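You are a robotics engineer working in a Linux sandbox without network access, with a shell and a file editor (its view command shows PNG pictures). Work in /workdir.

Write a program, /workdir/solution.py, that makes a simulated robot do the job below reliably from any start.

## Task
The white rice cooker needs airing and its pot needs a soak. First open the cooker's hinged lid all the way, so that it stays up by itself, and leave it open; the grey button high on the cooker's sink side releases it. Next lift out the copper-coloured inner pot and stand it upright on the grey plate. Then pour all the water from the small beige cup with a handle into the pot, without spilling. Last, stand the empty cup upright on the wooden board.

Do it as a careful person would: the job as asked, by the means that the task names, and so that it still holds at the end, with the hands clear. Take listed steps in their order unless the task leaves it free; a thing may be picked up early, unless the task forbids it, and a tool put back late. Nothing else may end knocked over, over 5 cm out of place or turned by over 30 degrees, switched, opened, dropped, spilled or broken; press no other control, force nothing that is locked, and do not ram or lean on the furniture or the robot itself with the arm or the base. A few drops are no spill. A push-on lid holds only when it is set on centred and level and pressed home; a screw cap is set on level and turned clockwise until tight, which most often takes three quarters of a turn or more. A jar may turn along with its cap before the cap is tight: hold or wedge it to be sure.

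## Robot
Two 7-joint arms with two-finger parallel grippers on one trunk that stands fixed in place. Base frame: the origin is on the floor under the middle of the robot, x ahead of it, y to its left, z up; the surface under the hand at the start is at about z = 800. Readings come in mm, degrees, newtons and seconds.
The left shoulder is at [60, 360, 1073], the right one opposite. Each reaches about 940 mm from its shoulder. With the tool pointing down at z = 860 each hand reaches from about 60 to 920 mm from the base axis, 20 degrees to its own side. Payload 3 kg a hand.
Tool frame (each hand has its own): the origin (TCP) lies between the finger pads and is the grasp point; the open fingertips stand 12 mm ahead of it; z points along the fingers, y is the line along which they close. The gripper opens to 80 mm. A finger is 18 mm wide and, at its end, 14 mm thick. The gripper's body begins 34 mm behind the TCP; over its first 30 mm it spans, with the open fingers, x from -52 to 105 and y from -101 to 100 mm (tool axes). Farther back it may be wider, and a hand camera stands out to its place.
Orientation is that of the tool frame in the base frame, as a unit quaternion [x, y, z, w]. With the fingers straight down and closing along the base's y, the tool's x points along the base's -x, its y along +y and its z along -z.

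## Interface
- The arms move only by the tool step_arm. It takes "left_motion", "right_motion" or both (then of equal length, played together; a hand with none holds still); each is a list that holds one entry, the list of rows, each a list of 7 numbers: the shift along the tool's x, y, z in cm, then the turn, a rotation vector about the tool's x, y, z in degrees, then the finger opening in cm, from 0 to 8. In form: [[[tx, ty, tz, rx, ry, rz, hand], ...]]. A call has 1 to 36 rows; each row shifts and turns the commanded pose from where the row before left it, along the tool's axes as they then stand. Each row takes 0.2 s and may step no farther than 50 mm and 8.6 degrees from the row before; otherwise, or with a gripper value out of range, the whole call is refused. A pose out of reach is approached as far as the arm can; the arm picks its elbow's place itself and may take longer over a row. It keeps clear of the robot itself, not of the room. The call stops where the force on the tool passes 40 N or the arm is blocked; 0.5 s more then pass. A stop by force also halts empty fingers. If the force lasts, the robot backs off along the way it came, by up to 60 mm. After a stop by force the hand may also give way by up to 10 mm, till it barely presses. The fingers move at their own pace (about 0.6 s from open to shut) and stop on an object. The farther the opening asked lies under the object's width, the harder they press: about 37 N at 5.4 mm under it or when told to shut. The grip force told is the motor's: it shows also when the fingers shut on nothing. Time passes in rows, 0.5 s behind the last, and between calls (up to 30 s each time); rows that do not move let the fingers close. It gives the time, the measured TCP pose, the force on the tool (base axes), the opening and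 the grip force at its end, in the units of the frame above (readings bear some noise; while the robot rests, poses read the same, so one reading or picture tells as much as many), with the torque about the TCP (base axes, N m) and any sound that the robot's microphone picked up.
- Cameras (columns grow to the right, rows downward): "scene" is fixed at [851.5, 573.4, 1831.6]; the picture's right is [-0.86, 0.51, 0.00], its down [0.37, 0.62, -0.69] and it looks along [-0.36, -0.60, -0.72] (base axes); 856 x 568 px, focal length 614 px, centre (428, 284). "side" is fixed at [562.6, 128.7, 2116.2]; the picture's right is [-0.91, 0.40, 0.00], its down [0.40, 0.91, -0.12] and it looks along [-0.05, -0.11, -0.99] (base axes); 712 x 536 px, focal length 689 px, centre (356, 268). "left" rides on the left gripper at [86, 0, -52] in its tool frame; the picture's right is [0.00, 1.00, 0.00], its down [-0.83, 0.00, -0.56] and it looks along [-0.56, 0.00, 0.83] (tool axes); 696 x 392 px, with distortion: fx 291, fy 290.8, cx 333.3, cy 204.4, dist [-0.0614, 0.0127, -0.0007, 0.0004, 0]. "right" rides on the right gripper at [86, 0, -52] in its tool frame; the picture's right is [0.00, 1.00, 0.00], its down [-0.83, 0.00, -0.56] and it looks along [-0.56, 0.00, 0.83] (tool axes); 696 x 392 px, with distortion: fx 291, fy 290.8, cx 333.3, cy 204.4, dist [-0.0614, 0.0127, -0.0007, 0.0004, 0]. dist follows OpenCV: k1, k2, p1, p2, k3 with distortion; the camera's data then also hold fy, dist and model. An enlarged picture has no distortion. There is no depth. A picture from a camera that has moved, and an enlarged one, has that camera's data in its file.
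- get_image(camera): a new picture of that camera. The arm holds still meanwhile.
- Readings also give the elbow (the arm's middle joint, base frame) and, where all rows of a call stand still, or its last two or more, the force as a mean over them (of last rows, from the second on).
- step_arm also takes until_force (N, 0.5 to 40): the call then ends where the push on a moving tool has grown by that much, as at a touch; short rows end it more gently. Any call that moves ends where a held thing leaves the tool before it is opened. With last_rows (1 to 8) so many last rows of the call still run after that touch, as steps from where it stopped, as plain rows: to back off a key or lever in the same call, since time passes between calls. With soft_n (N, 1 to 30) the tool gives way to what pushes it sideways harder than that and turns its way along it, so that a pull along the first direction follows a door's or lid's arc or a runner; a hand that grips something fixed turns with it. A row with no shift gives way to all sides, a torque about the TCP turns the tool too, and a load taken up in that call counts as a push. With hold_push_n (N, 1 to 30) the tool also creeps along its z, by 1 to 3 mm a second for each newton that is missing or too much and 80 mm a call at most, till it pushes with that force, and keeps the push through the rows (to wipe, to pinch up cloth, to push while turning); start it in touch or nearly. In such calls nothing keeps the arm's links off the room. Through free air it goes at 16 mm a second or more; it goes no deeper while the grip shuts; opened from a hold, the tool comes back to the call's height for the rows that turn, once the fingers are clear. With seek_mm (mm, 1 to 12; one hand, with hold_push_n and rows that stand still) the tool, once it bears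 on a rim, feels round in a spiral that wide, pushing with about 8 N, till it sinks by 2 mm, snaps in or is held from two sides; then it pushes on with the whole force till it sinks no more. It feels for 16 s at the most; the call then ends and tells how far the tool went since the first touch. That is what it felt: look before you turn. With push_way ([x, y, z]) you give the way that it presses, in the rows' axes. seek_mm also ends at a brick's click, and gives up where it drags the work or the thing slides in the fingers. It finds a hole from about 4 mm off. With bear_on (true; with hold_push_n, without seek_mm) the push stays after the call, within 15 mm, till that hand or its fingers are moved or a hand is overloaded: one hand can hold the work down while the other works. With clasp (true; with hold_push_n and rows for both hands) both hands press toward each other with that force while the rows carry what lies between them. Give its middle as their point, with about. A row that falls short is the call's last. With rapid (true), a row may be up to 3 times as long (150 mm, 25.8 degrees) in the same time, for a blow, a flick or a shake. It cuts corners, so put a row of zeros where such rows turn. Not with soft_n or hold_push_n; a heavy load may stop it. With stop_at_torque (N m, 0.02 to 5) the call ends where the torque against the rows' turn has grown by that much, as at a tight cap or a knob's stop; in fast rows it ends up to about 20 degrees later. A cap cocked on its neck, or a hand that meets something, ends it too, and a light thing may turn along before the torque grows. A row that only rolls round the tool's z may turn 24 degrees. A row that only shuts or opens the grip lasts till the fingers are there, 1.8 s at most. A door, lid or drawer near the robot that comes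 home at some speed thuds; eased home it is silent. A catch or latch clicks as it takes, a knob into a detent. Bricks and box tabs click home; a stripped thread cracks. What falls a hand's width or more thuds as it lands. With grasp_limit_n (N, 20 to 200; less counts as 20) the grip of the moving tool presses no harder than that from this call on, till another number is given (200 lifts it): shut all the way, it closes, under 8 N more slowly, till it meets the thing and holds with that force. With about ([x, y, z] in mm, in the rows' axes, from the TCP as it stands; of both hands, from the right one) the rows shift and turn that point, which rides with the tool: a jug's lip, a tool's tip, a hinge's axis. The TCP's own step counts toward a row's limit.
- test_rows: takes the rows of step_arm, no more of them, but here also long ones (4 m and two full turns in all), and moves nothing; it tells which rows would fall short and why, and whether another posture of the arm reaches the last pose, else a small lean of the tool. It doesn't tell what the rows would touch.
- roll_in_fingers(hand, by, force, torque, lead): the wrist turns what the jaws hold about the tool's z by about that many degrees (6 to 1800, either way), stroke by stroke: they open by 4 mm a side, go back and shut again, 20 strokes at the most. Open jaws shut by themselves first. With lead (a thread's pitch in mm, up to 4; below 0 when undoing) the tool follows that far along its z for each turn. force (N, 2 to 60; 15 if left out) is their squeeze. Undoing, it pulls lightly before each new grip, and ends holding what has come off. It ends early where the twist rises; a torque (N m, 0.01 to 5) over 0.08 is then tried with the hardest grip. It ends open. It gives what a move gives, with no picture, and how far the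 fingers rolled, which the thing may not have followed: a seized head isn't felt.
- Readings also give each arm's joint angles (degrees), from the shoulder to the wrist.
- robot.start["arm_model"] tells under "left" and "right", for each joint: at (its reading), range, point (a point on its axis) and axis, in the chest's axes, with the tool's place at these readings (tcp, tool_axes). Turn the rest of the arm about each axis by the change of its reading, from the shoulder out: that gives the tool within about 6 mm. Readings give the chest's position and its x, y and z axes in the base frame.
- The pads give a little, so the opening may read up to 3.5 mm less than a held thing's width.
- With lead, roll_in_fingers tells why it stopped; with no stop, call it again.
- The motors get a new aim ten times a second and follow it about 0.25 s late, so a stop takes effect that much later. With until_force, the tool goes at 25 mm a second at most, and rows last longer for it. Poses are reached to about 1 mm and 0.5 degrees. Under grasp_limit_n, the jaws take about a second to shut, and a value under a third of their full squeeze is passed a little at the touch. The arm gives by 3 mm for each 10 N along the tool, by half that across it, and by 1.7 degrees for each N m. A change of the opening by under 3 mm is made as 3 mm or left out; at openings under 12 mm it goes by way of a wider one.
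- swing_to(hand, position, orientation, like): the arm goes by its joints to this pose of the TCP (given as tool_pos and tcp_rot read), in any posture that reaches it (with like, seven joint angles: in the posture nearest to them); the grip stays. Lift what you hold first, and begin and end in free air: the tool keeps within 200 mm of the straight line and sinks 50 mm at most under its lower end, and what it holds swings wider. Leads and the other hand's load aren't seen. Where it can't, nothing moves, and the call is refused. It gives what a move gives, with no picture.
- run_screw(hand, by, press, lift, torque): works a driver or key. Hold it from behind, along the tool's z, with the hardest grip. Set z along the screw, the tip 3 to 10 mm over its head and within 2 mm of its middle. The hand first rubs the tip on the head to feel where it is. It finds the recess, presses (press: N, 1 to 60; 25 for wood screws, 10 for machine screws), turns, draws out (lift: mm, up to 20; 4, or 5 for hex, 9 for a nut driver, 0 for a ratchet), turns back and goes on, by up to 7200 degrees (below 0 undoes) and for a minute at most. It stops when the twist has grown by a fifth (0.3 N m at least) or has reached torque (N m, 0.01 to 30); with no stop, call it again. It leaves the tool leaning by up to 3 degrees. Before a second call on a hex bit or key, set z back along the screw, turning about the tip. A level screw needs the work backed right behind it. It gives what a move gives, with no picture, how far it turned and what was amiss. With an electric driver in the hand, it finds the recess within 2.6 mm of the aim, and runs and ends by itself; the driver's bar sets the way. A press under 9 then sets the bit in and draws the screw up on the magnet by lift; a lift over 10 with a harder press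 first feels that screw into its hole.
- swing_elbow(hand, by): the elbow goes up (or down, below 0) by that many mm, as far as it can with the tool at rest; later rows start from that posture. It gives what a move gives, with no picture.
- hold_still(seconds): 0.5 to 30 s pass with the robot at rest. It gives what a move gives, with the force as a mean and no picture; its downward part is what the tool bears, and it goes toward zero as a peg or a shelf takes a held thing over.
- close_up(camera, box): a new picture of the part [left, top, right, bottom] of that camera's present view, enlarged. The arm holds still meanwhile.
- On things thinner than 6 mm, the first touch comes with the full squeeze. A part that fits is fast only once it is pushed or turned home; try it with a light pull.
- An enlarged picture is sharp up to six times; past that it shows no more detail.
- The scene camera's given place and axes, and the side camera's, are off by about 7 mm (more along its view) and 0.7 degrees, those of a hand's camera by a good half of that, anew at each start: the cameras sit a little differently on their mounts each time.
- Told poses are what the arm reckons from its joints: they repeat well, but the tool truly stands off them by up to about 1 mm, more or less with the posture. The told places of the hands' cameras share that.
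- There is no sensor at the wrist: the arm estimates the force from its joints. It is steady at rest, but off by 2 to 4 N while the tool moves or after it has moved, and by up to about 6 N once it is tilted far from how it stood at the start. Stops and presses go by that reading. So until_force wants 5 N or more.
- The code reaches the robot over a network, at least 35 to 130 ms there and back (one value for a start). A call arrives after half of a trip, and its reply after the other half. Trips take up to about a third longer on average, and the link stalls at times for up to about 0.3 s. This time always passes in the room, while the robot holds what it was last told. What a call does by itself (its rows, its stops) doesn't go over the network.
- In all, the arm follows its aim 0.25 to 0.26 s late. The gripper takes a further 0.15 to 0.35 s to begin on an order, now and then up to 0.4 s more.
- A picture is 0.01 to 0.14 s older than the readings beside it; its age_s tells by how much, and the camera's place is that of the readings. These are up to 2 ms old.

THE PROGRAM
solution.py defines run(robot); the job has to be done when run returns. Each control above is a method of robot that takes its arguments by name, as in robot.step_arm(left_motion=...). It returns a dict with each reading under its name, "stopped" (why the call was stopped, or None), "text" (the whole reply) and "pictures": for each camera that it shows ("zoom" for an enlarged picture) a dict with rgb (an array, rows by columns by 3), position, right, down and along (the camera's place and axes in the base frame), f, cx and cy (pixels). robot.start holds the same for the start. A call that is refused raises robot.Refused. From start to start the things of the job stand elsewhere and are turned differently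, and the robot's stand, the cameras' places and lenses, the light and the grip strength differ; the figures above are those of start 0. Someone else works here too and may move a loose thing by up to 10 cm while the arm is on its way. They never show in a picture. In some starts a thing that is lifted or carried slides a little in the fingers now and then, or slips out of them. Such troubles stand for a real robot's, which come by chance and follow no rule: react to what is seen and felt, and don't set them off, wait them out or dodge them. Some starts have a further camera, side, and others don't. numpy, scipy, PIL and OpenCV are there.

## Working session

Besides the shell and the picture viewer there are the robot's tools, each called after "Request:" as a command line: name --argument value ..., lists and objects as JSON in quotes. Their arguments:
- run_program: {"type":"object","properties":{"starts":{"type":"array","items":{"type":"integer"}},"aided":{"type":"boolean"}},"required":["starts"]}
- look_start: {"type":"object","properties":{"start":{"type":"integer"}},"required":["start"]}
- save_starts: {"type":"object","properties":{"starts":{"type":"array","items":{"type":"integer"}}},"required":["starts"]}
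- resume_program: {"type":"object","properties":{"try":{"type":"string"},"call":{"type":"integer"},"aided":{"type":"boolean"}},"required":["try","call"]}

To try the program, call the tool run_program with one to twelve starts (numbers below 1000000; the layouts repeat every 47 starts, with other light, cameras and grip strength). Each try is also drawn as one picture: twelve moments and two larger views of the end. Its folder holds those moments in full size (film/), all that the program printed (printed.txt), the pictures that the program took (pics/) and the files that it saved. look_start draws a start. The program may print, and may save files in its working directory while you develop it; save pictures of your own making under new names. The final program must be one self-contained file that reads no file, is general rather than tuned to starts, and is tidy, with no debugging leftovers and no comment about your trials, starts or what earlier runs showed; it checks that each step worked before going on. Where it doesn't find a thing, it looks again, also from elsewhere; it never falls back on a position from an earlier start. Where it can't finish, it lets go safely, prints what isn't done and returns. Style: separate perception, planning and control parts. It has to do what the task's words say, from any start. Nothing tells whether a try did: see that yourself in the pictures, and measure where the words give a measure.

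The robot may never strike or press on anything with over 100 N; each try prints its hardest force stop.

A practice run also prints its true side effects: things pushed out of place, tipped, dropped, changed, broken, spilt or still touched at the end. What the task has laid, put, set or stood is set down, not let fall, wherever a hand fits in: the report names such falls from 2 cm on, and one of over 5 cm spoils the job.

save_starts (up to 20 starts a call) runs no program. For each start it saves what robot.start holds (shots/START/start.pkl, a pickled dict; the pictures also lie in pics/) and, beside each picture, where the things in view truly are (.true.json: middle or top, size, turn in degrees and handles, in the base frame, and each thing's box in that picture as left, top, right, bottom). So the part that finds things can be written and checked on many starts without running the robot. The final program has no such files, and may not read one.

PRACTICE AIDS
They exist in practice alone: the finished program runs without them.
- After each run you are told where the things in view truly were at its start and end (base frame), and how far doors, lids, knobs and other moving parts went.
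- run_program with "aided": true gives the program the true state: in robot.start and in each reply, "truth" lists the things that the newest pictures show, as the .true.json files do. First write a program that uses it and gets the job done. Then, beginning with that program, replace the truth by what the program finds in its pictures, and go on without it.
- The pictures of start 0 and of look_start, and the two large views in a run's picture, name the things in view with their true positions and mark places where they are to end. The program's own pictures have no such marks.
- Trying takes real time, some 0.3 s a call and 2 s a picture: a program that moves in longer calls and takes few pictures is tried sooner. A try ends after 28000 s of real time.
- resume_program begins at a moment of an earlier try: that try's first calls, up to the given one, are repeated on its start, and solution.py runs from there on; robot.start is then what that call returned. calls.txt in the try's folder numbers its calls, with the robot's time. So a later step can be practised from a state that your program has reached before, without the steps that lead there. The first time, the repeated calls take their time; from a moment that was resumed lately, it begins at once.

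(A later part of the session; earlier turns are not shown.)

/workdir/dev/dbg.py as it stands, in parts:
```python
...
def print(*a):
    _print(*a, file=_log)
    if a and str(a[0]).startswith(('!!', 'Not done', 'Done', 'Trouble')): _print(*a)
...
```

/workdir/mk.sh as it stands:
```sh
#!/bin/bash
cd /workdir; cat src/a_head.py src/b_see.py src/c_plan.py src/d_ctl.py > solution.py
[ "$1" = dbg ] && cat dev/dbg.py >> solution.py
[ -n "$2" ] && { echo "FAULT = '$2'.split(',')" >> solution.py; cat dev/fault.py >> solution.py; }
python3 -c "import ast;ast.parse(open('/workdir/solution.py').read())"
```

Request:
run_program --starts '[97]' --aided true

```text
start 97: the program ran to its end; ended at 190 s after 101 calls; force stops 0; side effects: none; picture: runs/032_start97/film.png
truly, at the start (base frame, mm): rice cooker lid middle [717.0, 110.0, 1016.0], turned to 1.5 degrees (shut 0.0, open 86.0); side plate middle [296.0, 279.0, 810.0], turned -103.0 degrees; cup middle [341.0, 87.0, 834.0], turned 157.0 degrees; wooden board middle [447.0, -287.0, 806.0], turned -83.0 degrees; rice paddle middle [776.0, -232.0, 1054.0], turned 90.0 degrees
truly, at the end (base frame, mm): rice cooker lid middle [739.0, -29.0, 1121.0], turned to 86.0 degrees (shut 0.0, open 86.0); inner pot middle [296.0, 278.0, 870.0], turned 117.0 degrees; side plate middle [297.0, 279.0, 810.0], turned -104.0 degrees; cup middle [436.0, -290.0, 846.0], turned -178.0 degrees; wooden board middle [447.0, -287.0, 806.0], turned -83.0 degrees; rice paddle middle [776.0, -232.0, 1054.0], turned 90.0 degrees; lid release button middle [695.0, 249.0, 963.0], slid to -0.0 (shut 0.0, open 5.0)
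truly, parts that move: rice cooker lid turns from 0 (shut) to 86 (open) degrees: 1.5 at the start, 1.5 to 86 on the way, 86 at the end; lid release button slides from 0 (shut) to 5 (open) mm: -0 at the start, -0 to 5 on the way, -0 at the end; cook lever slides from 0 (shut) to 14 (open) mm: -0 at the start, -0 to -0 on the way, -0 at the end; tap knob turns from 0 (shut) to 180 (open) degrees: 0 at the start, 0 to 0 on the way, 0 at the end; soap pump slides from 0 (shut) to 16 (open) mm: -0 at the start, -0 to -0 on the way, -0 at the end; stove knob turns from 0 (shut) to 160 (open) degrees: 0 at the start, 0 to 0 on the way, 0 at the end
!! MISSED 22 find_resting_pot
Done.
```

```bash
cd /workdir && cut -c1-230 runs/032_start97/log.txt; cut -d' ' -f1-4 runs/032_start97/calls.txt | paste - runs/031_start97/calls.txt | awk '{d=$2-p; e=$6-q; p=$2; q=$6; if ((d-e)>0.4||(e-d)>0.4) print $0, d, e}'
```

```text
== survey
SEE 1 calibrate -> [ 1.  -1.6  5.2] | true - (0.3s) [0.0]
SEE 2 find_cooker -> ([711.9, 110.1, 989.0] 97.2 False) | true [717.0, 110.0, 1016.0] yaw None tilt None now 1.5 (0.2s) [0.0]
SEE 3 calibrate -> [-3.5  2.2  1.9] | true - (0.4s) [0.0]
== open_lid
== press_button
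    2.9 l  2 p[ 414.5  252.1 1408.3] w0.0 F[0 0 0] q[  5 -23   8  91   3 112  13]  
    6.8 l 16 p[ 674.   407.5 1051.4] w0.0 F[ 0 -2 -1] q[-13  25 -11 101  69  93  51]  
SEE 4 find_front -> ([716.5, 109.5, 989.0] 98.5 False) | true [717.0, 110.0, 1016.0] yaw None tilt None now 1.5 (0.3s) [0.0]
    9.4 l  9 p[685.7 313.5 963.3] w0.0 F[ 1 -1  0] q[-10  32  -5 106  81  88  42]  
SEE 5 find_front -> ([717.3, 109.9, 989.0] 99.1 False) | true [717.0, 110.0, 1016.0] yaw None tilt None now 1.5 (0.3s) [0.0]
   10.9 l  3 p[690.6 278.  965.7] w0.0 F[ 1  0 -2] q[ -8  32  -3 107  83  85  42]  
   13.5 l 10 p[692.9 265.8 964.7] w0.0 F[ 0  6 -1] q[ -7  32  -2 107  84  83  42]  ['heard: click']
   16.4 l 12 p[ 670.2  402.6 1050.3] w0.0 F[ 1 -2  0] q[-13  22 -10 104  69  90  51]  
   18.2 r  5 p[ 451.2 -259.5 1309. ] w80.2 F[ 0 -3 -1] q[ 11  -1  -1  83   8 132  14]  
   22.9 r  0 p[ 397.3 -111.4 1230.9] w80.2 F[0 0 2] q[   1  -43   16  142 -123  -22 -142]  
   24.7 r  6 p[ 527.9    8.8 1101.6] w80.2 F[ 0 -1  1] q[  35   -3    0  126 -139   10 -128]  
SEE 6 find_lid_angle -> 84.0 | true [739.0, -29.0, 1121.0] yaw None tilt None now 86.0 (0.1s) [0.0]
== lift_pot
   26.1 l  2 p[ 670.2  402.8 1050.1] w30.0 F[ 2  0 -1] q[-13  22 -10 104  69  90  51]  
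   27.7 r  2 p[ 528.7    8.7 1101.1] w26.2 F[-1 -1  1] q[  35   -3    0  126 -140   10 -126]  
   28.4 r  1 p[ 527.7    8.7 1100.9] w26.2 F[ 0 -1  1] q[  36   -3    0  126 -142   10 -125]  
   35.7 l 33 p[ 647.6  175.5 1106.2] w30.0 F[1 2 0] q[   8   11   10  100   -2   70 -114]  
SEE 7 find_seated_pot -> ([717.4, 110.4, 986.0] [0.0, 0.0, 1.0]) | true [717.0, 111.0, 926.0] yaw -91.0 tilt 0 now None (0.2s) [0.0]
   37.9 l  7 p[ 648.2  174.1 1006.7] w30.0 F[1 0 0] q[   8   16   10  108   -3   57 -113]  
   41.0 l 14 p[648.1 174.  993.8] w30.0 F[1 1 1] q[   8   16   10  109   -3   55 -113] stopped in row 13 (left hand): the force on the tool changed by as much as  
   42.1 l  2 p[648.1 174.2 993.9] w11.8 F[1 1 1] q[   8   16   10  109   -3   55 -113]  
          held [715.0, 110.0, 926.0] yaw -93.0 tilt 0 now None in tool [-1.5 92.9 67.7]
   45.0 l 12 p[ 648.5  173.8 1048.3] w11.4 F[ 1 -1 -6] q[   8   13   10  105   -3   62 -114]  
          held [712.0, 113.0, 973.0] yaw -93.0 tilt 5 now None in tool [-1.3 88.1 75.1]
SEE 8 find_held_pot -> ([716.3, 110.5, 1030.9] [0.072, -0.059, 0.996]) | true [712.0, 113.0, 973.0] yaw -93.0 tilt 5 now None (0.4s) [0.0]
   47.4 r  7 p[ 593.1   44.2 1039.3] w26.2 F[-1 -2  1] q[  35   13    1  113 -150   13 -116]  
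   49.6 r  8 p[ 625.4   61.5 1035.1] w26.2 F[-1  0  1] q[  35   20    0  105 -147   11 -120]  
   50.9 r  2 p[ 625.9   62.2 1035.4] w8.0 F[1 1 2] q[  35   20    0  105 -147   12 -119]  
          held [712.0, 113.0, 972.0] yaw -93.0 tilt 4 now None in tool [  5.  -16.  117.2]
   52.7 l  2 p[ 647.8  174.3 1047.6] w30.4 F[ 1 -1 -1] q[   8   13   10  105   -2   62 -114]  
   55.2 l  9 p[ 652.7  169.9 1005.9] w30.4 F[1 0 1] q[   8   16   10  107   -3   57 -113]  
   56.5 l  2 p[ 652.8  170.3 1005.7] w3.0 F[1 1 1] q[   8   16   10  107   -3   57 -113]  
          held [713.0, 108.0, 961.0] yaw -93.0 tilt 6 now None in tool [-4.8 86.4 45. ]
   58.3 r  2 p[ 626.6   62.3 1033. ] w26.2 F[0 0 1] q[  35   20    0  105 -148   12 -119]  
   60.7 r  9 p[ 527.8    8.8 1103.3] w26.2 F[1 1 0] q[  36   -3    0  126 -138   10 -128]  
SEE 9 find_held_pot -> ([719.1, 112.3, 1017.3] [0.117, 0.046, 0.992]) | true [713.0, 109.0, 959.0] yaw -92.0 tilt 6 now None (0.4s) [0.0]
   62.5 l  4 p[ 652.3  168.7 1005.1] w3.0 F[0 0 0] q[  10   14    9  112  -10   50 -108]  
          held [718.0, 109.0, 965.0] yaw -93.0 tilt 2 now None in tool [-4.2 86.6 44.3]
   68.3 l 26 p[ 653.3  170.9 1131.5] w3.0 F[ 1  1 -5] q[   9    8   10  101   -6   66 -111]  
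          held [719.0, 111.0, 1092.0] yaw -93.0 tilt 2 now None in tool [-3.9 86.5 44.4]
== stand_pot
   70.0 r  2 p[ 527.4    8.8 1103.2] w80.2 F[0 2 1] q[  36   -3    0  126 -139   10 -128]  
== search
   75.5 r 24 p[ 373.9 -118.1 1262.2] w80.2 F[0 0 0] q[  40  -42   -4  136    5   64 -123]  
   80.8 r 24 p[ 453.5 -261.1 1308.3] w80.2 F[-1 -2 -1] q[ 10  -1   0  82   8 132  14]  
SEE 10 find_plate -> [295.3, 275.6, 820.0] | true [296.0, 279.0, 810.0] yaw -103.0 tilt 0 now None (0.5s) [0.0]
SEE 11 find_cup -> ([356.0, 78.5, 868.0] 158.0) | true [354.8, 81.1, 834.0] yaw 157.0 tilt 0 now None (0.5s) [0.0]
   87.4 l 24 p[ 410.2   30.4 1111.9] w3.0 F[ 1  0 -2] q[ 16 -10  26 121   3  75  12]  
          held [452.0, 109.0, 1071.0] yaw 11.0 tilt 2 now None in tool [-4.1 86.7 45.4]
   92.8 l 24 p[379.6 257.5 998.2] w3.0 F[ 1  0 -4] q[  0 -32  16 159  18  56  80]  
          held [293.0, 277.0, 958.0] yaw 117.0 tilt 2 now None in tool [-4.9 86.1 45.3]
   95.2 r  9 p[ 354.1    6.7 1090.7] w80.2 F[ 0 -4 -2] q[ 24  -9  11 130  48  78 -35]  
SEE 12 find_held_pot -> ([295.1, 281.0, 1014.9] [0.018, 0.046, 0.999]) | true [293.0, 276.0, 959.0] yaw 117.0 tilt 2 now None (0.5s) [0.0]
SEE 13 find_plate -> [297.6, 278.6, 820.0] | true [296.0, 279.0, 810.0] yaw -103.0 tilt 0 now None (0.2s) [0.0]
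   99.3 l 14 p[382.5 255.4 929.9] w3.0 F[ 0  0 -3] q[ -1 -22  20 163  17  41  81]  
          held [296.0, 276.0, 890.0] yaw 117.0 tilt 2 now None in tool [-4.1 86.6 44.4]
  102.9 l 24 p[383.8 255.2 912.1] w3.0 F[0 1 0] q[ -1 -18  20 164  17  38  81] stopped in row 15 (left hand): the force on the tool changed by as much as  
          held [297.0, 276.0, 873.0] yaw 117.0 tilt 2 now None in tool [-4.  86.5 44.6]
  104.7 l  2 p[383.7 255.2 912.1] w30.0 F[0 1 0] q[ -1 -18  20 164  17  38  81]  
  108.0 l 14 p[382.3 254.2 981.6] w30.0 F[ 0  0 -1] q[ -1 -30  18 160  16  52  82]  
  111.5 l 14 p[ 451.8  260.  1308.3] w30.0 F[ 0  0 -1] q[  7  -1   3  83   8 132  14]  
== check_pot
  112.4 r  1 p[ 358.    10.4 1091.1] w80.2 F[-2 -5 -2] q[ 24  -8  11 129  48  78 -35]  
SEE 14 find_resting_pot -> ([297.2, 282.9, 929.5] [0.0, 0.0, 1.0]) | true [296.0, 278.0, 870.0] yaw 117.0 tilt 1 now None (0.2s) [0.0]
SEE 15 find_plate -> [297.6, 282.5, 820.0] | true [297.0, 279.0, 810.0] yaw -104.0 tilt 0 now None (0.3s) [0.0]
SEE 16 find_resting_pot -> ([293.3, 277.2, 927.6] [0.0, 0.0, 1.0]) | true [296.0, 278.0, 870.0] yaw 117.0 tilt 1 now None (0.0s) [0.0]
== take_cup
== search
  116.3 r 12 p[ 451.3 -260.5 1308.8] w80.2 F[ 0 -3  0] q[ 10  -1   0  83   8 132  14]  
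SEE 17 find_board -> ([446.0, -288.0, 812.0] 99) | true [447.0, -287.0, 806.0] yaw -83.0 tilt 0 now None (0.3s) [0.0]
  119.6 r 11 p[ 396.4   64.4 1036.3] w80.2 F[ 2 -3  1] q[ 27  15  17 105  22  84  36]  
SEE 18 find_cup_on_something -> ([354.5, 81.5, 868.0] 158.0) | true [354.8, 81.1, 834.0] yaw 157.0 tilt 0 now None (0.2s) [0.0]
  124.1 r 18 p[356.6  80.9 936.6] w80.2 F[ 0 -2 -1] q[  22    8   30  135   44   36 -107]  
SEE 19 find_cup -> ([354.0, 85.0, 868.0] 158.0) | true [354.8, 81.1, 834.0] yaw 157.0 tilt 0 now None (0.1s) [0.0]
  125.4 r  3 p[354.8  84.  891.9] w80.2 F[ 0 -4  0] q[  22   14   30  135   46   30 -110]  
  127.5 r  8 p[354.4  84.2 851.9] w80.2 F[ 0 -1  0] q[  23   21   30  134   46   26 -113]  
  129.2 r  2 p[354.5  84.2 851.6] w67.3 F[ 0 -1  0] q[  23   21   30  134   46   25 -113]  
          held [355.9, 81.4, 834.0] yaw 158.0 tilt 0 now None in tool [ 1.   9.1 19.7]
  130.9 r  6 p[354.4  84.  882. ] w67.3 F[ 0 -2 -5] q[  22   16   30  134   45   29 -110]  
          held [355.9, 81.4, 865.0] yaw 158.0 tilt 0 now None in tool [ 0.6  8.9 19.3]
== check_grip
SEE 20 has_slid -> False | true [355.9, 81.4, 865.0] yaw 158.0 tilt 0 now None (0.0s) [0.0]
== pour
  136.7 r 23 p[ 272.3  277.1 1013.6] w67.3 F[0 0 0] q[ 51  17  24 113 -44  32  66]  
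          held [270.4, 275.4, 996.0] yaw 76.0 tilt 1 now None in tool [ 0.3  8.8 20.1]
== find_pot_under_cup
== check_grip
SEE 21 has_slid -> False | true [270.4, 275.4, 995.0] yaw 76.0 tilt 1 now None (0.0s) [0.0]
SEE 22 find_resting_pot -> None | true [296.0, 278.0, 870.0] yaw 117.0 tilt 1 now None (0.3s) [0.0]
!! MISSED 22 find_resting_pot
  139.1 l  7 p[ 448.9  475.1 1110.4] w30.0 F[ 2 -2  1] q[-12  20 -11  94  11 137 -38]  
SEE 23 find_resting_pot -> ([292.9, 275.3, 928.1] [0.0, 0.0, 1.0]) | true [296.0, 278.0, 870.0] yaw 117.0 tilt 1 now None (0.2s) [0.0]
  141.4 l  7 p[ 452.3  258.9 1307.7] w30.0 F[ 2  0 -1] q[  8  -1   3  83   7 132  14]  
  143.6 r  8 p[272.6 274.3 975. ] w67.3 F[-1  1 -1] q[ 52  20  21 115 -50  28  72]  
          held [270.4, 272.4, 958.0] yaw 76.0 tilt 0 now None in tool [ 0.6  8.8 19.4]
  151.1 r 35 p[ 305.2  275.1 1033.3] w66.9 F[ 2 -6 -3] q[13 63 60 81 33 81 32]  
          held [289.3, 273.1, 1038.0] yaw 95.0 tilt 110 now None in tool [ 0.8  8.9 20.1]
  153.7 r 10 p[ 305.3  275.  1033.2] w66.9 F[ 2 -6 -3] q[13 63 60 81 33 81 32]  
          held [289.3, 273.1, 1038.0] yaw 95.0 tilt 110 now None in tool [ 0.8  9.1 20.2]
  158.0 r 19 p[272.  273.7 974.9] w66.9 F[0 0 0] q[ 56  20  17 115 -49  27  70]  
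          held [269.4, 272.4, 957.0] yaw 76.0 tilt 0 now None in tool [ 0.9  9.5 20.2]
== stand_cup
== carry_cup
  163.3 r 23 p[355.6   2.1 966. ] w66.9 F[-1 -1  0] q[ 37  -9  14 151  58  26 -93]  
          held [355.2, -0.8, 948.0] yaw 128.0 tilt 0 now None in tool [ 1.1  9.2 20.2]
  168.5 r 23 p[ 444.9 -289.1  890. ] w66.9 F[ 0 -2 -1] q[  14    5  -10  141   22   61 -157]  
          held [447.0, -290.7, 872.0] yaw -179.0 tilt 0 now None in tool [ 0.9  8.9 20.3]
  169.8 r  4 p[ 447.1 -288.7  904. ] w66.9 F[ 2 -2 -3] q[  14    4  -10  140   21   63 -156]  
          held [449.0, -290.5, 886.0] yaw -178.0 tilt 0 now None in tool [ 0.8  9.3 20.3]
== find_board_under_cup
SEE 24 find_board -> ([448.0, -286.0, 812.0] 96) | true [447.0, -287.0, 806.0] yaw -83.0 tilt 0 now None (0.2s) [0.0]
  171.3 r  4 p[ 450.1 -288.6  904.1] w66.9 F[ 1 -2 -2] q[  13    4  -10  140   21   63 -156]  
          held [452.0, -290.5, 887.0] yaw -178.0 tilt 0 now None in tool [ 0.4  9.4 19.5]
  177.8 r 35 p[ 449.  -288.2  863.9] w66.9 F[ 0 -2  0] q[  13    9   -9  140   23   58 -159] stopped in row 29 (right hand): the force on the tool changed by as much as 
          held [451.0, -289.5, 846.0] yaw -178.0 tilt 0 now None in tool [ 0.6  8.8 20.4]
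  179.1 r  2 p[ 449.  -288.1  863.8] w79.8 F[ 0 -2  0] q[  13    9   -9  140   23   58 -159]  
  182.5 r 14 p[ 448.9 -287.9  933.2] w79.8 F[ 0 -3 -2] q[  13    0  -10  139   19   67 -154]  
== check_cup
  186.0 r 14 p[ 441.  -251.1 1049.4] w79.8 F[0 1 2] q[  7 -25  20 149 -28  59 -80]  
SEE 25 find_cup_on_something -> ([452.3, -288.2, 882.0] 182.0) | true [451.0, -289.5, 846.0] yaw -178.0 tilt 0 now None (0.1s) [0.0]
SEE 26 find_board -> ([450.3, -286.2, 812.0] 99) | true [447.0, -287.0, 806.0] yaw -83.0 tilt 0 now None (0.1s) [0.0]
SEE 27 holds_water -> False | true [451.0, -289.5, 846.0] yaw -178.0 tilt 0 now None (0.0s) [0.0]
== review
  190.4 r 17 p[ 451.8 -261.1 1308.6] w79.8 F[ 0 -2 -1] q[ -9  -1  19  83   8 132  13]  
SEE 28 find_resting_pot -> ([293.3, 277.2, 926.9] [0.0, 0.0, 1.0]) | true [296.0, 278.0, 870.0] yaw 117.0 tilt 1 now None (0.2s) [0.0]
== withdraw
== withdraw
Done.
31 52.7 s step_arm	31 52.4 s step_arm 1.8 1.3
37 62.5 s step_arm	37 62.8 s step_arm 1.8 2.5
38 68.3 s step_arm	38 69.3 s step_arm 5.8 6.5
97 186.0 s step_arm	97 187.7 s step_arm 3.3 3.8
100 190.4 s step_arm	100 192.8 s step_arm 4 4.8
```

```bash
cd /workdir && cat > solution.py <<'E'
def run(robot):
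    print(robot.start["stopped"], robot.start["text"][:900])
E
```

```text
(no output)
```

Request:
resume_program --try "runs/031_start97" --call 33 --aided true

```text
start 97: the program ran to its end; ended at 56 s after 0 calls; force stops 1, the hardest at 40 N; side effects: inner pot is still touched; picture: runs/033_start97/film.png
truly, at the start (base frame, mm): rice cooker lid middle [717.0, 110.0, 1016.0], turned to 1.5 degrees (shut 0.0, open 86.0); side plate middle [296.0, 279.0, 810.0], turned -103.0 degrees; cup middle [341.0, 87.0, 834.0], turned 157.0 degrees; wooden board middle [447.0, -287.0, 806.0], turned -83.0 degrees; rice paddle middle [776.0, -232.0, 1054.0], turned 90.0 degrees
truly, at the end (base frame, mm): rice cooker lid middle [739.0, -29.0, 1121.0], turned to 86.0 degrees (shut 0.0, open 86.0); inner pot middle [714.0, 108.0, 961.0], turned -93.0 degrees; side plate middle [296.0, 279.0, 810.0], turned -103.0 degrees; cup middle [341.0, 87.0, 834.0], turned 157.0 degrees; wooden board middle [447.0, -287.0, 806.0], turned -83.0 degrees; lid release button middle [695.0, 249.0, 963.0], slid to -0.0 (shut 0.0, open 5.0); rice cooker middle [717.0, 112.0, 894.0], turned -81.0 degrees; cook lever middle [693.0, 263.0, 885.0], slid to -0.0 (shut 0.0, open 14.0); plush cloth middle [518.0, 122.0, 806.0], its own corners [[429.0, 241.0, 803.0], [433.0, 7.0, 804.0], [495.0, 4.0, 808.0], [468.0, 239.0, 809.0]], 58% lying open; hand towel middle [519.0, -67.0, 811.0], its own corners [[440.0, -113.0, 803.0], [450.0, -118.0, 808.0], [454.0, -135.0, 809.0], [441.0, -111.0, 821.0]], 29% lying open; rice paddle middle [776.0, -232.0, 1054.0], turned 90.0 degrees; stove knob middle [661.0, -212.0, 850.0], turned to 0.0 degrees (shut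 0.0, open 160.0); steel pot lid middle [821.0, 382.0, 811.0], turned -90.0 degrees; steel bowl middle [838.0, -224.0, 988.0], turned -90.0 degrees; cast pot lid middle [986.0, 69.0, 914.0], turned -78.0 degrees; saucepan middle [821.0, -267.0, 966.0], turned -110.0 degrees
truly, parts that move: rice cooker lid turns from 0 (shut) to 86 (open) degrees: 1.5 at the start, 1.5 to 86 on the way, 86 at the end; lid release button slides from 0 (shut) to 5 (open) mm: -0 at the start, -0 to 2.1 on the way, -0 at the end; cook lever slides from 0 (shut) to 14 (open) mm: -0 at the start, -0 to -0 on the way, -0 at the end; tap knob turns from 0 (shut) to 180 (open) degrees: 0 at the start, 0 to 0 on the way, 0 at the end; soap pump slides from 0 (shut) to 16 (open) mm: -0 at the start, -0 to -0 on the way, -0 at the end; stove knob turns from 0 (shut) to 160 (open) degrees: 0 at the start, 0 to 0 on the way, 0 at the end
None time: 56.1
left_tool_pos: [652.9, 170.7, 1004.2]
left_tcp_rot: [0.916, 0.402, 0.0, 0.0]
left_wrist_force: [0.2, 1.6, -0.7]
left_mean force: [0.35, 0.8, -0.55]
left_moment: [-0.1, 0.11, 0.03]
left_gripper_width: 3.0
left_grip_force: 27.0
left_joint angles: [8.3, 16.6, 10.2, 106.9, -3.4, 56.8, -112.7]
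left_elbow: [223.9, 320.9, 1353.1]
right_tool_pos: [627.1, 61.7, 1032.8]
right_tcp_rot: [0.43, 0.726, 0.459, 0.277]
right_wrist_force: [4.0, 1.4, 0.7]
right_mean force: [4.13, 1.71, 0.81]
right_moment: [-0.02, -0.07, -0.19]
right_gripper_width: 5.3
right_grip_force: 27.6
right_joint angles: [35.2, 20.0, -0.5, 104.8, -148.3, 11.1, -118.7]
right_elbow: [212.1, -254.1, 1342.1]
left joints allow a turn about the tool's z of: [100.0, -240.0]
chest position: [0.2, -0.1, 1073.1]
chest axes: [[1.0, 0.0, -0.0002], [0.0, 1.0, -0.0001], [0.0002, 0.0001, 1.0]]
stops so far: 1, the hardest at 40 N
```

Request:
resume_program --try "runs/031_start97" --call 31 --aided true

```text
start 97: the program ran to its end; ended at 52 s after 0 calls; force stops 1, the hardest at 40 N; side effects: inner pot is still touched; picture: runs/034_start97/film.png
truly, at the start (base frame, mm): rice cooker lid middle [717.0, 110.0, 1016.0], turned to 1.5 degrees (shut 0.0, open 86.0); side plate middle [296.0, 279.0, 810.0], turned -103.0 degrees; cup middle [341.0, 87.0, 834.0], turned 157.0 degrees; wooden board middle [447.0, -287.0, 806.0], turned -83.0 degrees; rice paddle middle [776.0, -232.0, 1054.0], turned 90.0 degrees
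truly, at the end (base frame, mm): rice cooker lid middle [739.0, -29.0, 1121.0], turned to 86.0 degrees (shut 0.0, open 86.0); inner pot middle [713.0, 110.0, 961.0], turned -92.0 degrees; side plate middle [296.0, 279.0, 810.0], turned -103.0 degrees; cup middle [341.0, 87.0, 834.0], turned 157.0 degrees; wooden board middle [447.0, -287.0, 806.0], turned -83.0 degrees; lid release button middle [695.0, 249.0, 963.0], slid to -0.0 (shut 0.0, open 5.0); rice cooker middle [717.0, 112.0, 894.0], turned -81.0 degrees; cook lever middle [693.0, 263.0, 885.0], slid to -0.0 (shut 0.0, open 14.0); plush cloth middle [518.0, 122.0, 806.0], its own corners [[429.0, 241.0, 803.0], [433.0, 7.0, 804.0], [495.0, 4.0, 808.0], [468.0, 239.0, 809.0]], 58% lying open; hand towel middle [519.0, -67.0, 811.0], its own corners [[440.0, -113.0, 803.0], [450.0, -118.0, 808.0], [454.0, -135.0, 809.0], [441.0, -111.0, 821.0]], 29% lying open; rice paddle middle [776.0, -232.0, 1054.0], turned 90.0 degrees; stove knob middle [661.0, -212.0, 850.0], turned to 0.0 degrees (shut 0.0, open 160.0); steel bowl middle [838.0, -224.0, 988.0], turned -90.0 degrees; steel pot lid middle [821.0, 382.0, 811.0], turned -90.0 degrees; saucepan middle [821.0, -267.0, 966.0], turned -110.0 degrees; gas stove middle [830.0, -217.0, 861.0], turned -90.0 degrees
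truly, parts that move: rice cooker lid turns from 0 (shut) to 86 (open) degrees: 1.5 at the start, 1.5 to 86 on the way, 86 at the end; lid release button slides from 0 (shut) to 5 (open) mm: -0 at the start, -0 to 2.1 on the way, -0 at the end; cook lever slides from 0 (shut) to 14 (open) mm: -0 at the start, -0 to -0 on the way, -0 at the end; tap knob turns from 0 (shut) to 180 (open) degrees: 0 at the start, 0 to 0 on the way, 0 at the end; soap pump slides from 0 (shut) to 16 (open) mm: -0 at the start, -0 to -0 on the way, -0 at the end; stove knob turns from 0 (shut) to 160 (open) degrees: 0 at the start, 0 to 0 on the way, 0 at the end
None time: 52.4
left_tool_pos: [648.5, 174.3, 1048.7]
left_tcp_rot: [0.916, 0.4, 0.0, 0.001]
left_wrist_force: [0.9, -1.0, -0.8]
left_mean force: [1.09, -1.12, -2.36]
left_moment: [0.18, 0.13, 0.07]
left_gripper_width: 30.4
left_grip_force: 0.0
left_joint angles: [8.0, 13.1, 10.3, 105.0, -2.5, 62.1, -113.5]
left_elbow: [206.9, 323.9, 1362.1]
right_tool_pos: [627.0, 62.0, 1032.8]
right_tcp_rot: [0.43, 0.726, 0.459, 0.277]
right_wrist_force: [4.1, 2.0, 0.9]
right_mean force: [2.82, 1.09, 1.17]
right_moment: [0.02, -0.12, -0.17]
right_gripper_width: 5.3
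right_grip_force: 27.6
right_joint angles: [35.2, 20.0, -0.5, 104.8, -148.3, 11.1, -118.8]
right_elbow: [212.1, -254.1, 1342.1]
left joints allow a turn about the tool's z of: [100.0, -240.0]
chest position: [0.2, -0.1, 1073.1]
chest axes: [[1.0, 0.0, -0.0002], [0.0, 1.0, -0.0001], [0.0002, 0.0001, 1.0]]
stops so far: 1, the hardest at 40 N
```

Request:
resume_program --try "runs/031_start97" --call 30 --aided true

```text
start 97: the program ran to its end; ended at 51 s after 0 calls; force stops 1, the hardest at 40 N; side effects: inner pot is still touched; picture: runs/035_start97/film.png
truly, at the start (base frame, mm): rice cooker lid middle [717.0, 110.0, 1016.0], turned to 1.5 degrees (shut 0.0, open 86.0); side plate middle [296.0, 279.0, 810.0], turned -103.0 degrees; cup middle [341.0, 87.0, 834.0], turned 157.0 degrees; wooden board middle [447.0, -287.0, 806.0], turned -83.0 degrees; rice paddle middle [776.0, -232.0, 1054.0], turned 90.0 degrees
truly, at the end (base frame, mm): rice cooker lid middle [739.0, -29.0, 1121.0], turned to 86.0 degrees (shut 0.0, open 86.0); inner pot middle [712.0, 113.0, 973.0], turned -93.0 degrees; side plate middle [296.0, 279.0, 810.0], turned -103.0 degrees; cup middle [341.0, 87.0, 834.0], turned 157.0 degrees; wooden board middle [447.0, -287.0, 806.0], turned -83.0 degrees; lid release button middle [695.0, 249.0, 963.0], slid to -0.0 (shut 0.0, open 5.0); rice cooker middle [717.0, 112.0, 894.0], turned -81.0 degrees; cook lever middle [693.0, 263.0, 885.0], slid to -0.0 (shut 0.0, open 14.0); plush cloth middle [518.0, 122.0, 806.0], its own corners [[429.0, 241.0, 803.0], [433.0, 7.0, 804.0], [495.0, 4.0, 808.0], [468.0, 239.0, 809.0]], 58% lying open; hand towel middle [519.0, -67.0, 811.0], its own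 corners [[440.0, -113.0, 803.0], [450.0, -118.0, 808.0], [454.0, -135.0, 809.0], [441.0, -111.0, 821.0]], 29% lying open; rice paddle middle [776.0, -232.0, 1054.0], turned 90.0 degrees; stove knob middle [661.0, -212.0, 850.0], turned to 0.0 degrees (shut 0.0, open 160.0); steel bowl middle [838.0, -224.0, 988.0], turned -90.0 degrees; steel pot lid middle [821.0, 382.0, 811.0], turned -90.0 degrees; saucepan middle [821.0, -267.0, 966.0], turned -110.0 degrees; gas stove middle [830.0, -217.0, 861.0], turned -90.0 degrees
truly, parts that move: rice cooker lid turns from 0 (shut) to 86 (open) degrees: 1.5 at the start, 1.5 to 86 on the way, 86 at the end; lid release button slides from 0 (shut) to 5 (open) mm: -0 at the start, -0 to 2.1 on the way, -0 at the end; cook lever slides from 0 (shut) to 14 (open) mm: -0 at the start, -0 to -0 on the way, -0 at the end; tap knob turns from 0 (shut) to 180 (open) degrees: 0 at the start, 0 to 0 on the way, 0 at the end; soap pump slides from 0 (shut) to 16 (open) mm: -0 at the start, -0 to -0 on the way, -0 at the end; stove knob turns from 0 (shut) to 160 (open) degrees: 0 at the start, 0 to 0 on the way, 0 at the end
None time: 51.1
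left_tool_pos: [648.3, 174.2, 1047.8]
left_tcp_rot: [0.916, 0.4, 0.0, 0.001]
left_wrist_force: [2.3, -1.8, -5.6]
left_mean force: [2.56, -1.88, -5.56]
left_moment: [0.13, 0.05, 0.14]
left_gripper_width: 11.4
left_grip_force: 27.0
left_joint angles: [8.0, 13.1, 10.3, 105.1, -2.6, 62.0, -113.5]
left_elbow: [206.9, 323.9, 1362.1]
right_tool_pos: [626.0, 61.4, 1035.6]
right_tcp_rot: [0.434, 0.722, 0.462, 0.277]
right_wrist_force: [0.2, -0.5, 1.9]
right_mean force: [-0.31, -0.33, 1.42]
right_moment: [0.3, -0.17, -0.52]
right_gripper_width: 8.0
right_grip_force: 27.6
right_joint angles: [35.1, 19.5, -0.4, 105.1, -148.3, 11.3, -118.2]
right_elbow: [210.1, -255.1, 1343.1]
right joints allow a turn about the tool's z of: [320.0, -110.0]
chest position: [0.1, -0.2, 1073.1]
chest axes: [[1.0, 0.0, -0.0001], [0.0, 1.0, 0.0], [0.0001, 0.0, 1.0]]
stops so far: 1, the hardest at 40 N
```

Request:
resume_program --try "runs/031_start97" --call 10 --aided true

```text
start 97: the program ran to its end; ended at 14 s after 0 calls; force stops 1, the hardest at 40 N; side effects: lid button is still touched; picture: runs/036_start97/film.png
truly, at the start (base frame, mm): rice cooker lid middle [717.0, 110.0, 1016.0], turned to 1.5 degrees (shut 0.0, open 86.0); side plate middle [296.0, 279.0, 810.0], turned -103.0 degrees; cup middle [341.0, 87.0, 834.0], turned 157.0 degrees; wooden board middle [447.0, -287.0, 806.0], turned -83.0 degrees; rice paddle middle [776.0, -232.0, 1054.0], turned 90.0 degrees
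truly, at the end (base frame, mm): rice cooker lid middle [739.0, -29.0, 1121.0], turned to 86.0 degrees (shut 0.0, open 86.0); inner pot middle [717.0, 111.0, 926.0], turned -91.0 degrees; side plate middle [296.0, 279.0, 810.0], turned -103.0 degrees; cup middle [341.0, 87.0, 834.0], turned 157.0 degrees; wooden board middle [447.0, -287.0, 806.0], turned -83.0 degrees; lid release button middle [696.0, 246.0, 963.0], slid to 3.4 (shut 0.0, open 5.0); cook lever middle [693.0, 263.0, 885.0], slid to -0.0 (shut 0.0, open 14.0); rice cooker middle [717.0, 112.0, 894.0], turned -81.0 degrees; steel pot lid middle [821.0, 382.0, 811.0], turned -90.0 degrees; plush cloth middle [518.0, 122.0, 806.0], its own corners [[429.0, 241.0, 803.0], [433.0, 7.0, 804.0], [495.0, 4.0, 808.0], [468.0, 239.0, 809.0]], 58% lying open; deep bowl middle [821.0, 381.0, 740.0], turned -90.0 degrees; jar lid middle [798.0, 515.0, 753.0], turned -90.0 degrees; tap knob middle [916.0, 532.0, 998.0], turned to 0.0 degrees (shut 0.0, open 180.0); food box lid middle [852.0, 499.0, 743.0], turned -34.0 degrees; cast pot lid middle [986.0, 69.0, 914.0], turned -78.0 degrees; soap box lid middle [1026.0, 343.0, 835.0], turned -86.0 degrees
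truly, parts that move: rice cooker lid turns from 0 (shut) to 86 (open) degrees: 1.5 at the start, 1.5 to 86 on the way, 86 at the end; lid release button slides from 0 (shut) to 5 (open) mm: -0 at the start, -0 to 3.4 on the way, 3.4 at the end; cook lever slides from 0 (shut) to 14 (open) mm: -0 at the start, -0 to -0 on the way, -0 at the end; tap knob turns from 0 (shut) to 180 (open) degrees: 0 at the start, 0 to 0 on the way, 0 at the end; soap pump slides from 0 (shut) to 16 (open) mm: -0 at the start, -0 to -0 on the way, -0 at the end
stopped in row 10 (left hand): the force on the tool passed its limit at 40 N (the readings are from after the stop); the commanded pose is now the measured one time: 13.6
left_tool_pos: [692.2, 267.9, 965.2]
left_tcp_rot: [0.584, -0.495, 0.489, 0.417]
left_wrist_force: [-1.1, 2.9, 0.8]
left_moment: [-0.05, 0.21, 0.22]
left_gripper_width: 8.7
left_grip_force: 0.3
left_joint angles: [-7.2, 31.4, -2.4, 107.3, 84.2, 83.4, 41.8]
left_elbow: [293.0, 392.9, 1300.0]
right_tool_pos: [487.7, -167.1, 1364.5]
right_tcp_rot: [0.0, 1.0, 0.0, 0.0]
right_wrist_force: [-0.7, -0.9, -0.4]
right_moment: [0.13, -0.06, -0.02]
right_gripper_width: 80.2
right_grip_force: 0.0
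right_joint angles: [16.6, -9.7, 6.5, 85.6, 1.1, 104.0, 23.3]
right_elbow: [84.0, -342.8, 1397.9]
left joints allow a turn about the tool's z of: [250.0, -70.0]
chest position: [0.0, -0.2, 1073.1]
chest axes: [[1.0, 0.0, 0.0], [0.0, 1.0, 0.0], [0.0, 0.0, 1.0]]
heard: click
stops so far: 1, the hardest at 40 N
stopped in row 10 (left hand): the force on the tool passed its limit at 40 N (the readin
```

```bash
cd /workdir && ./mk.sh; grep -l "passed its limit" runs/*/log.txt runs/*/printed.txt 2>/dev/null; grep -h "passed its limit" runs/*/log.txt | cut -c1-200; echo; ls runs/*/log.txt | wc -l; for f in runs/0[23]*/log.txt; do grep -B1 "heard: click" $f | head -2 | cut -c1-200 | awk -v f=$f '{printf "%s %s\n", (NR==1?f:""), $0}' ; done | awk 'NR%2==0' | cut -c1-170 | head -70
```

```text
runs/027_start57/log.txt
runs/036_start97/printed.txt
  170.4 r 22 p[ 588.2 -343.7  892. ] w66.5 F[-1  2  0] q[ 26  15 -14 136  94  -1 -86] stopped in row 4 (right hand): the force on the tool passed its limit at 40 

44
    16.3 l 10 p[742.1 267.6 965.1] w0.0 F[-5  6  3] q[  1  39 -12  96  89  88  46]  ['heard: click']
    16.6 l 10 p[792.8 268.  965.3] w0.0 F[-3  4 -1] q[-5 47 -5 81 86 85 52]  ['heard: click']
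    16.0 l 10 p[693.9 267.7 964.8] w0.0 F[-1  4  0] q[  9  34 -21 106  91  91  41]  ['heard: click']
    15.6 l  9 p[691.6 267.2 965.8] w0.0 F[-5  6  2] q[ -5  31  -4 107  84  84  42]  ['heard: click']
    15.5 l 10 p[742.6 266.1 964.3] w0.0 F[-4  6  2] q[  0  40 -11  95  88  88  46]  ['heard: click']
    15.3 l 10 p[743.4 267.3 964.6] w0.0 F[-4  5  1] q[-3 39 -7 95 87 85 46]  ['heard: click']
    16.6 l 10 p[743.3 216.  965.7] w0.0 F[-3  6 -2] q[-9 38  6 97 84 76 46]  ['heard: click']
    15.5 l 10 p[741.9 266.  965.8] w0.0 F[-1  4 -4] q[-7 38 -2 96 84 83 46]  ['heard: click']
    18.7 l 10 p[793.  267.  964.9] w0.0 F[0 4 1] q[  2  48 -15  81  92  90  52]  ['heard: click']
    19.7 l 11 p[ 772.2  406.1 1050. ] w0.0 F[-1  0  1] q[-18  40  -2  77  68  91  61]  ['heard: click']
    16.1 l 10 p[741.7 316.6 965.5] w0.0 F[-3  5  5] q[-10  40  -5  93  82  88  47]  ['heard: click']
    18.6 l 11 p[791.7 265.7 965. ] w0.0 F[-1  8  0] q[  0  47 -12  82  90  88  52]  ['heard: click']
    18.2 l 10 p[792.5 267.6 965.2] w0.0 F[-1  6  1] q[-4 48 -5 81 86 86 52]  ['heard: click']
    14.3 l 10 p[742.8 218.  965. ] w0.0 F[ 0  5 -1] q[-6 38  2 97 86 78 46]  ['heard: click']
    13.5 l 10 p[741.9 216.7 965.1] w0.0 F[-2  3 -1] q[-6 38  2 97 86 78 46]  ['heard: click']
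    13.7 l 10 p[743.1 267.6 964.8] w0.0 F[-2  8  3] q[-4 39 -5 96 86 84 46]  ['heard: click']
    13.9 l 10 p[742.8 216.9 964.8] w0.0 F[-3  6 -2] q[-9 38  6 96 84 77 47]  ['heard: click']
    13.8 l 10 p[793.2 217.8 964.6] w0.0 F[-1  4  1] q[ 0 46 -6 83 89 82 52]  ['heard: click']
    16.3 l 11 p[743.3 267.6 965.4] w0.0 F[-3  4 -2] q[-9 39  1 95 83 82 46]  ['heard: click']
    14.0 l 10 p[742.1 267.5 964.9] w0.0 F[-2  4 -3] q[-8 39  0 95 83 83 46]  ['heard: click']
    13.4 l  9 p[692.5 268.4 965. ] w0.0 F[ 2  1 -4] q[  1  32 -12 107  88  87  41]  ['heard: click']
    13.5 l 10 p[743.5 267.8 965.2] w0.0 F[-1 10  1] q[  6  40 -19  96  92  90  46]  ['heard: click']
    14.1 l 10 p[742.8 267.  964.4] w0.0 F[-1  4  0] q[-8 39 -1 95 83 83 47]  ['heard: click']
    13.7 l 10 p[744.2 218.1 965.5] w0.0 F[2 4 3] q[ 2 38 -8 96 90 82 46]  ['heard: click']
    14.1 l 10 p[743.3 217.  965.1] w0.0 F[-3 13  0] q[  5  38 -10  97  92  83  46]  ['heard: click']
    13.8 l 10 p[743.4 217.1 964.9] w0.0 F[-3  6 -2] q[-3 38 -1 96 87 79 46]  ['heard: click']
    14.2 l 10 p[793.  267.7 964.6] w0.0 F[0 4 6] q[-9 48  1 80 82 83 53]  ['heard: click']
    13.8 l 10 p[741.5 266.6 965. ] w0.0 F[-2  1  2] q[-3 39 -6 96 86 85 46]  ['heard: click']
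    13.5 l 10 p[744. 219. 965.] w0.0 F[2 6 6] q[ 2 38 -8 96 90 82 46]  ['heard: click']
    13.6 l 10 p[743.7 266.8 964.8] w0.0 F[0 6 2] q[-8 39  0 95 83 83 46]  ['heard: click']
    13.5 l 10 p[741.5 266.8 965.3] w0.0 F[ 1  7 -1] q[-6 38 -3 96 86 83 46]  ['heard: click']
    13.5 l 10 p[741.8 216.7 965.1] w0.0 F[-3  6 -3] q[-3 38  0 97 87 79 46]  ['heard: click']
    13.5 l 10 p[741.7 267.1 964.4] w0.0 F[2 8 0] q[-6 38 -3 96 85 83 46]  ['heard: click']
    15.1 l  5 p[791.6 264.7 965.2] w0.0 F[-5 11  2] q[-4 48 -6 81 86 86 52]  ['heard: click']
    14.2 l 10 p[693.3 267.3 965. ] w0.0 F[-4  2  0] q[  2  32 -13 107  88  87  42]  ['heard: click']
    14.8 l 10 p[791.8 268.1 965.1] w0.0 F[3 9 6] q[-7 47 -1 81 84 84 52]  ['heard: click']
    15.1 l 10 p[742.3 215.4 965.6] w0.0 F[-2  7  5] q[-3 38  0 97 87 79 46]  ['heard: click']
    13.1 l 10 p[792.9 268.6 964.4] w0.0 F[ 0  4 -1] q[-8 47  1 82 83 82 52]  ['heard: click']
    13.4 l 10 p[742.7 316.6 965.2] w0.0 F[-3  6  6] q[-12  40  -2  93  81  87  47]  ['heard: click']
    13.7 l 10 p[792.5 266.  964.7] w0.0 F[-4  6  2] q[-9 47  1 81 82 83 52]  ['heard: click']
    13.2 l 10 p[742.4 317.2 964.3] w0.0 F[-4  6  7] q[-12  40  -2  93  81  87  47]  ['heard: click']
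    13.6 l 10 p[792.7 266.4 964.9] w0.0 F[-6  6  2] q[-8 47  1 81 82 83 52]  ['heard: click']
    14.1 l 10 p[791.5 266.8 964.8] w0.0 F[0 5 4] q[  3  48 -15  82  92  89  52]  ['heard: click']
    13.5 l 10 p[692.9 265.8 964.7] w0.0 F[ 0  6 -1] q[ -7  32  -2 107  84  83  42]  ['heard: click']
```

```bash
cd /workdir && ls runs/036_start97 runs/036_start97/film runs/036_start97/pics; cat runs/036_start97/printed.txt | tail -5
```

```text
runs/036_start97:
calls.txt
film
film.png
printed.txt
solution.py

runs/036_start97/film:
00_0s.png
01_0s.png
02_7s.png
03_7s.png
04_7s.png
05_7s.png
06_14s.png
07_14s.png
08_14s.png
09_14s.png
10_14s.png
11_14s.png
chest position: [0.0, -0.2, 1073.1]
chest axes: [[1.0, 0.0, 0.0], [0.0, 1.0, 0.0], [0.0, 0.0, 1.0]]
heard: click
stops so far: 1, the hardest at 40 N
stopped in row 10 (left hand): the force on the tool passed its limit at 40 N (the readinls: cannot access 'runs/036_start97/pics': No such file or directory
```

```bash
cd /workdir && grep -B8 -A12 "passed its limit" runs/027_start57/log.txt | cut -c1-200; cat > solution.py <<'E'
def run(robot):
    import math
    c, s = math.cos(math.radians(10)), math.sin(math.radians(10))
    def go(mm, n=1):
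        r = robot.step_arm(left_motion=[[[s*mm/10/n, 0, c*mm/10/n, 0, 0, 0, 0]]*n])
        t = {x['name']: x.get('now') for x in r.get('truth', [])}
        print(r['time'], r['left_tool_pos'], r['left_wrist_force'], r['stopped'], 'click' in r['text'], t.get('lid release button'), t.get('rice cooker lid'))
    go(8, 6)
    for k in range(14): go(0.5)
E
```

```text
== carry_cup
  162.4 r 22 p[475.6 -68.7 982.4] w66.5 F[-1  0  0] q[  32   -2   -3  137   43   45 -106]  
          held [474.1, -62.7, 941.0] yaw 58.0 tilt 5 now None in tool [  6.  -10.6  44.2]
  167.4 r 22 p[ 583.5 -344.4  908.5] w66.5 F[-2  2  0] q[ 28  11 -16 140  80  -1 -72]  
          held [589.5, -343.4, 867.0] yaw -40.0 tilt 5 now None in tool [  6.3 -10.3  44.2]
SEE 20 find_board -> ([588.0, -342.0, 812.0] 99) | true [580.0, -339.0, 809.0] yaw -82.0 tilt 1 now None (0.1s) [0.78, 0.04, 0.01]
  169.1 r  5 p[ 587.1 -343.4  892.8] w66.5 F[ 2  1 20] q[ 26  14 -14 136  93  -1 -84]  
          held [592.5, -343.4, 851.0] yaw -40.0 tilt 4 now None in tool [  7.1 -10.8  44.2]
  170.4 r 22 p[ 588.2 -343.7  892. ] w66.5 F[-1  2  0] q[ 26  15 -14 136  94  -1 -86] stopped in row 4 (right hand): the force on the tool passed its limit at 40 
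          held [591.5, -344.4, 850.0] yaw -40.0 tilt 2 now None in tool [  9.2 -11.4  43.3]
  171.7 r  2 p[ 587.9 -343.5  892. ] w79.4 F[0 0 1] q[ 26  15 -14 136  96  -1 -87]  
  175.1 r 14 p[ 588.  -343.   961.3] w79.4 F[1 1 0] q[ 45   1 -39 149  23   0 -22]  
== check_cup
  179.3 r 17 p[ 552.6 -307.7 1046.3] w79.4 F[ 1  1 -1] q[ 44 -13 -28 140 -55  52 -68]  
SEE 21 find_cup_on_something -> ([592.3, -340.6, 880.0] 318.0) | true [591.5, -344.4, 849.0] yaw -40.0 tilt 1 now None (0.1s) [0.94, 1.0, 0.59, 0.17, 0.97, 0.97]
SEE 22 find_board -> ([578.3, -338.6, 812.0] 99) | true [579.0, -339.0, 809.0] yaw -82.0 tilt 1 now None (0.1s) [0.75, 0.04, 0.01]
SEE 23 holds_water -> False | true [591.5, -344.4, 849.0] yaw -40.0 tilt 1 now None (0.0s) [0.0]
== review
  183.6 r 17 p[ 452.4 -258.9 1309. ] w79.4 F[ 1  0 -1] q[ 37  -1 -26  82   8 132  14]  
SEE 24 find_resting_pot -> ([352.7, 176.5, 927.6] [0.0, 0.0, 1.0]) | true [356.0, 180.0, 870.0] yaw 102.0 tilt 0 now None (0.1s) [0.84, 1.0]
== withdraw
```

Request:
resume_program --try "runs/031_start97" --call 9 --aided true

```text
start 97: the program ran to its end; ended at 23 s after 15 calls; force stops 0; side effects: lid button is still touched; picture: runs/037_start97/film.png
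truly, at the start (base frame, mm): rice cooker lid middle [717.0, 110.0, 1016.0], turned to 1.5 degrees (shut 0.0, open 86.0); side plate middle [296.0, 279.0, 810.0], turned -103.0 degrees; cup middle [341.0, 87.0, 834.0], turned 157.0 degrees; wooden board middle [447.0, -287.0, 806.0], turned -83.0 degrees; rice paddle middle [776.0, -232.0, 1054.0], turned 90.0 degrees
truly, at the end (base frame, mm): rice cooker lid middle [739.0, -29.0, 1121.0], turned to 86.0 degrees (shut 0.0, open 86.0); inner pot middle [717.0, 111.0, 926.0], turned -91.0 degrees; side plate middle [296.0, 279.0, 810.0], turned -103.0 degrees; cup middle [341.0, 87.0, 834.0], turned 157.0 degrees; wooden board middle [447.0, -287.0, 806.0], turned -83.0 degrees; lid release button middle [696.0, 244.0, 963.0], slid to 5.0 (shut 0.0, open 5.0); cook lever middle [693.0, 263.0, 885.0], slid to -0.0 (shut 0.0, open 14.0); rice cooker middle [717.0, 112.0, 894.0], turned -81.0 degrees; steel pot lid middle [821.0, 382.0, 811.0], turned -90.0 degrees; plush cloth middle [518.0, 122.0, 806.0], its own corners [[429.0, 241.0, 803.0], [433.0, 7.0, 804.0], [495.0, 4.0, 808.0], [468.0, 239.0, 809.0]], 58% lying open; deep bowl middle [821.0, 381.0, 740.0], turned -90.0 degrees; jar lid middle [798.0, 515.0, 753.0], turned -90.0 degrees; tap knob middle [916.0, 532.0, 998.0], turned to 0.0 degrees (shut 0.0, open 180.0); food box lid middle [852.0, 499.0, 743.0], turned -34.0 degrees; cast pot lid middle [986.0, 69.0, 914.0], turned -78.0 degrees; right soap box clip middle [1030.0, 284.0, 832.0], turned to 60.0 degrees (shut 0.0, open 90.0)
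truly, parts that move: rice cooker lid turns from 0 (shut) to 86 (open) degrees: 1.5 at the start, 1.5 to 86 on the way, 86 at the end; lid release button slides from 0 (shut) to 5 (open) mm: -0 at the start, -0 to 5 on the way, 5 at the end; cook lever slides from 0 (shut) to 14 (open) mm: -0 at the start, -0 to -0 on the way, -0 at the end; tap knob turns from 0 (shut) to 180 (open) degrees: 0 at the start, 0 to 0 on the way, 0 at the end; soap pump slides from 0 (shut) to 16 (open) mm: -0 at the start, -0 to -0 on the way, -0 at the end; right soap box clip turns from 0 (shut) to 90 (open) degrees: 60 at the start, 60 to 60 on the way, 60 at the end
12.6 [691.8, 270.4, 964.0] [-0.1, 4.0, -1.9] None False 0.7 1.5
13.3 [691.8, 270.4, 964.0] [0.0, 3.8, -1.9] None False 0.7 1.5
14.1 [692.0, 269.8, 964.1] [0.0, 4.3, -1.3] None False 1.3 1.5
14.8 [692.0, 269.4, 964.1] [0.0, 4.6, -1.3] None False 1.7 1.5
15.6 [691.9, 269.1, 964.1] [-0.3, 4.7, -1.4] None False 2.0 1.5
16.3 [691.9, 268.9, 964.2] [-0.1, 4.8, -1.1] None False 2.2 58.8
17.1 [692.2, 268.5, 964.2] [0.2, 4.6, -0.9] None False 2.5 86.0
17.8 [692.3, 267.8, 964.6] [0.4, 5.2, -0.2] None True 3.3 86.0
18.6 [692.3, 267.8, 964.6] [0.3, 5.2, -0.1] None False 3.3 86.0
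19.3 [692.2, 267.2, 964.1] [-0.5, 5.7, 0.0] None False 3.9 86.0
20.0 [692.3, 266.8, 964.1] [-0.4, 6.2, 0.0] None False 4.3 86.0
20.8 [692.6, 266.5, 964.5] [-0.6, 6.4, 0.1] None False 4.6 86.0
21.5 [692.6, 266.2, 964.5] [-0.6, 6.6, 0.0] None False 4.8 86.0
22.3 [692.6, 266.1, 964.5] [-0.7, 6.6, 0.2] None False 5.0 86.0
23.0 [692.6, 266.0, 964.5] [-1.5, 8.4, -0.1] None False 5.0 86.0
```

```bash
cd /workdir && cat > solution.py <<'E'
def run(robot):
    import math
    c, s = math.cos(math.radians(10)), math.sin(math.radians(10))
    def rows(mm, n): return [[s*mm/10/n, 0, c*mm/10/n, 0, 0, 0, 0]]*n
    def go(rs):
        r = robot.step_arm(left_motion=[rs])
        t = {x['name']: x.get('now') for x in r.get('truth', [])}
        print(r['time'], r['left_tool_pos'], r['left_wrist_force'], r['stopped'], 'click' in r['text'], t.get('lid release button'), t.get('rice cooker lid'))
    go(rows(8, 6))
    go(rows(7.5, 2) + rows(0, 6))
E
```

```text
(no output)
```

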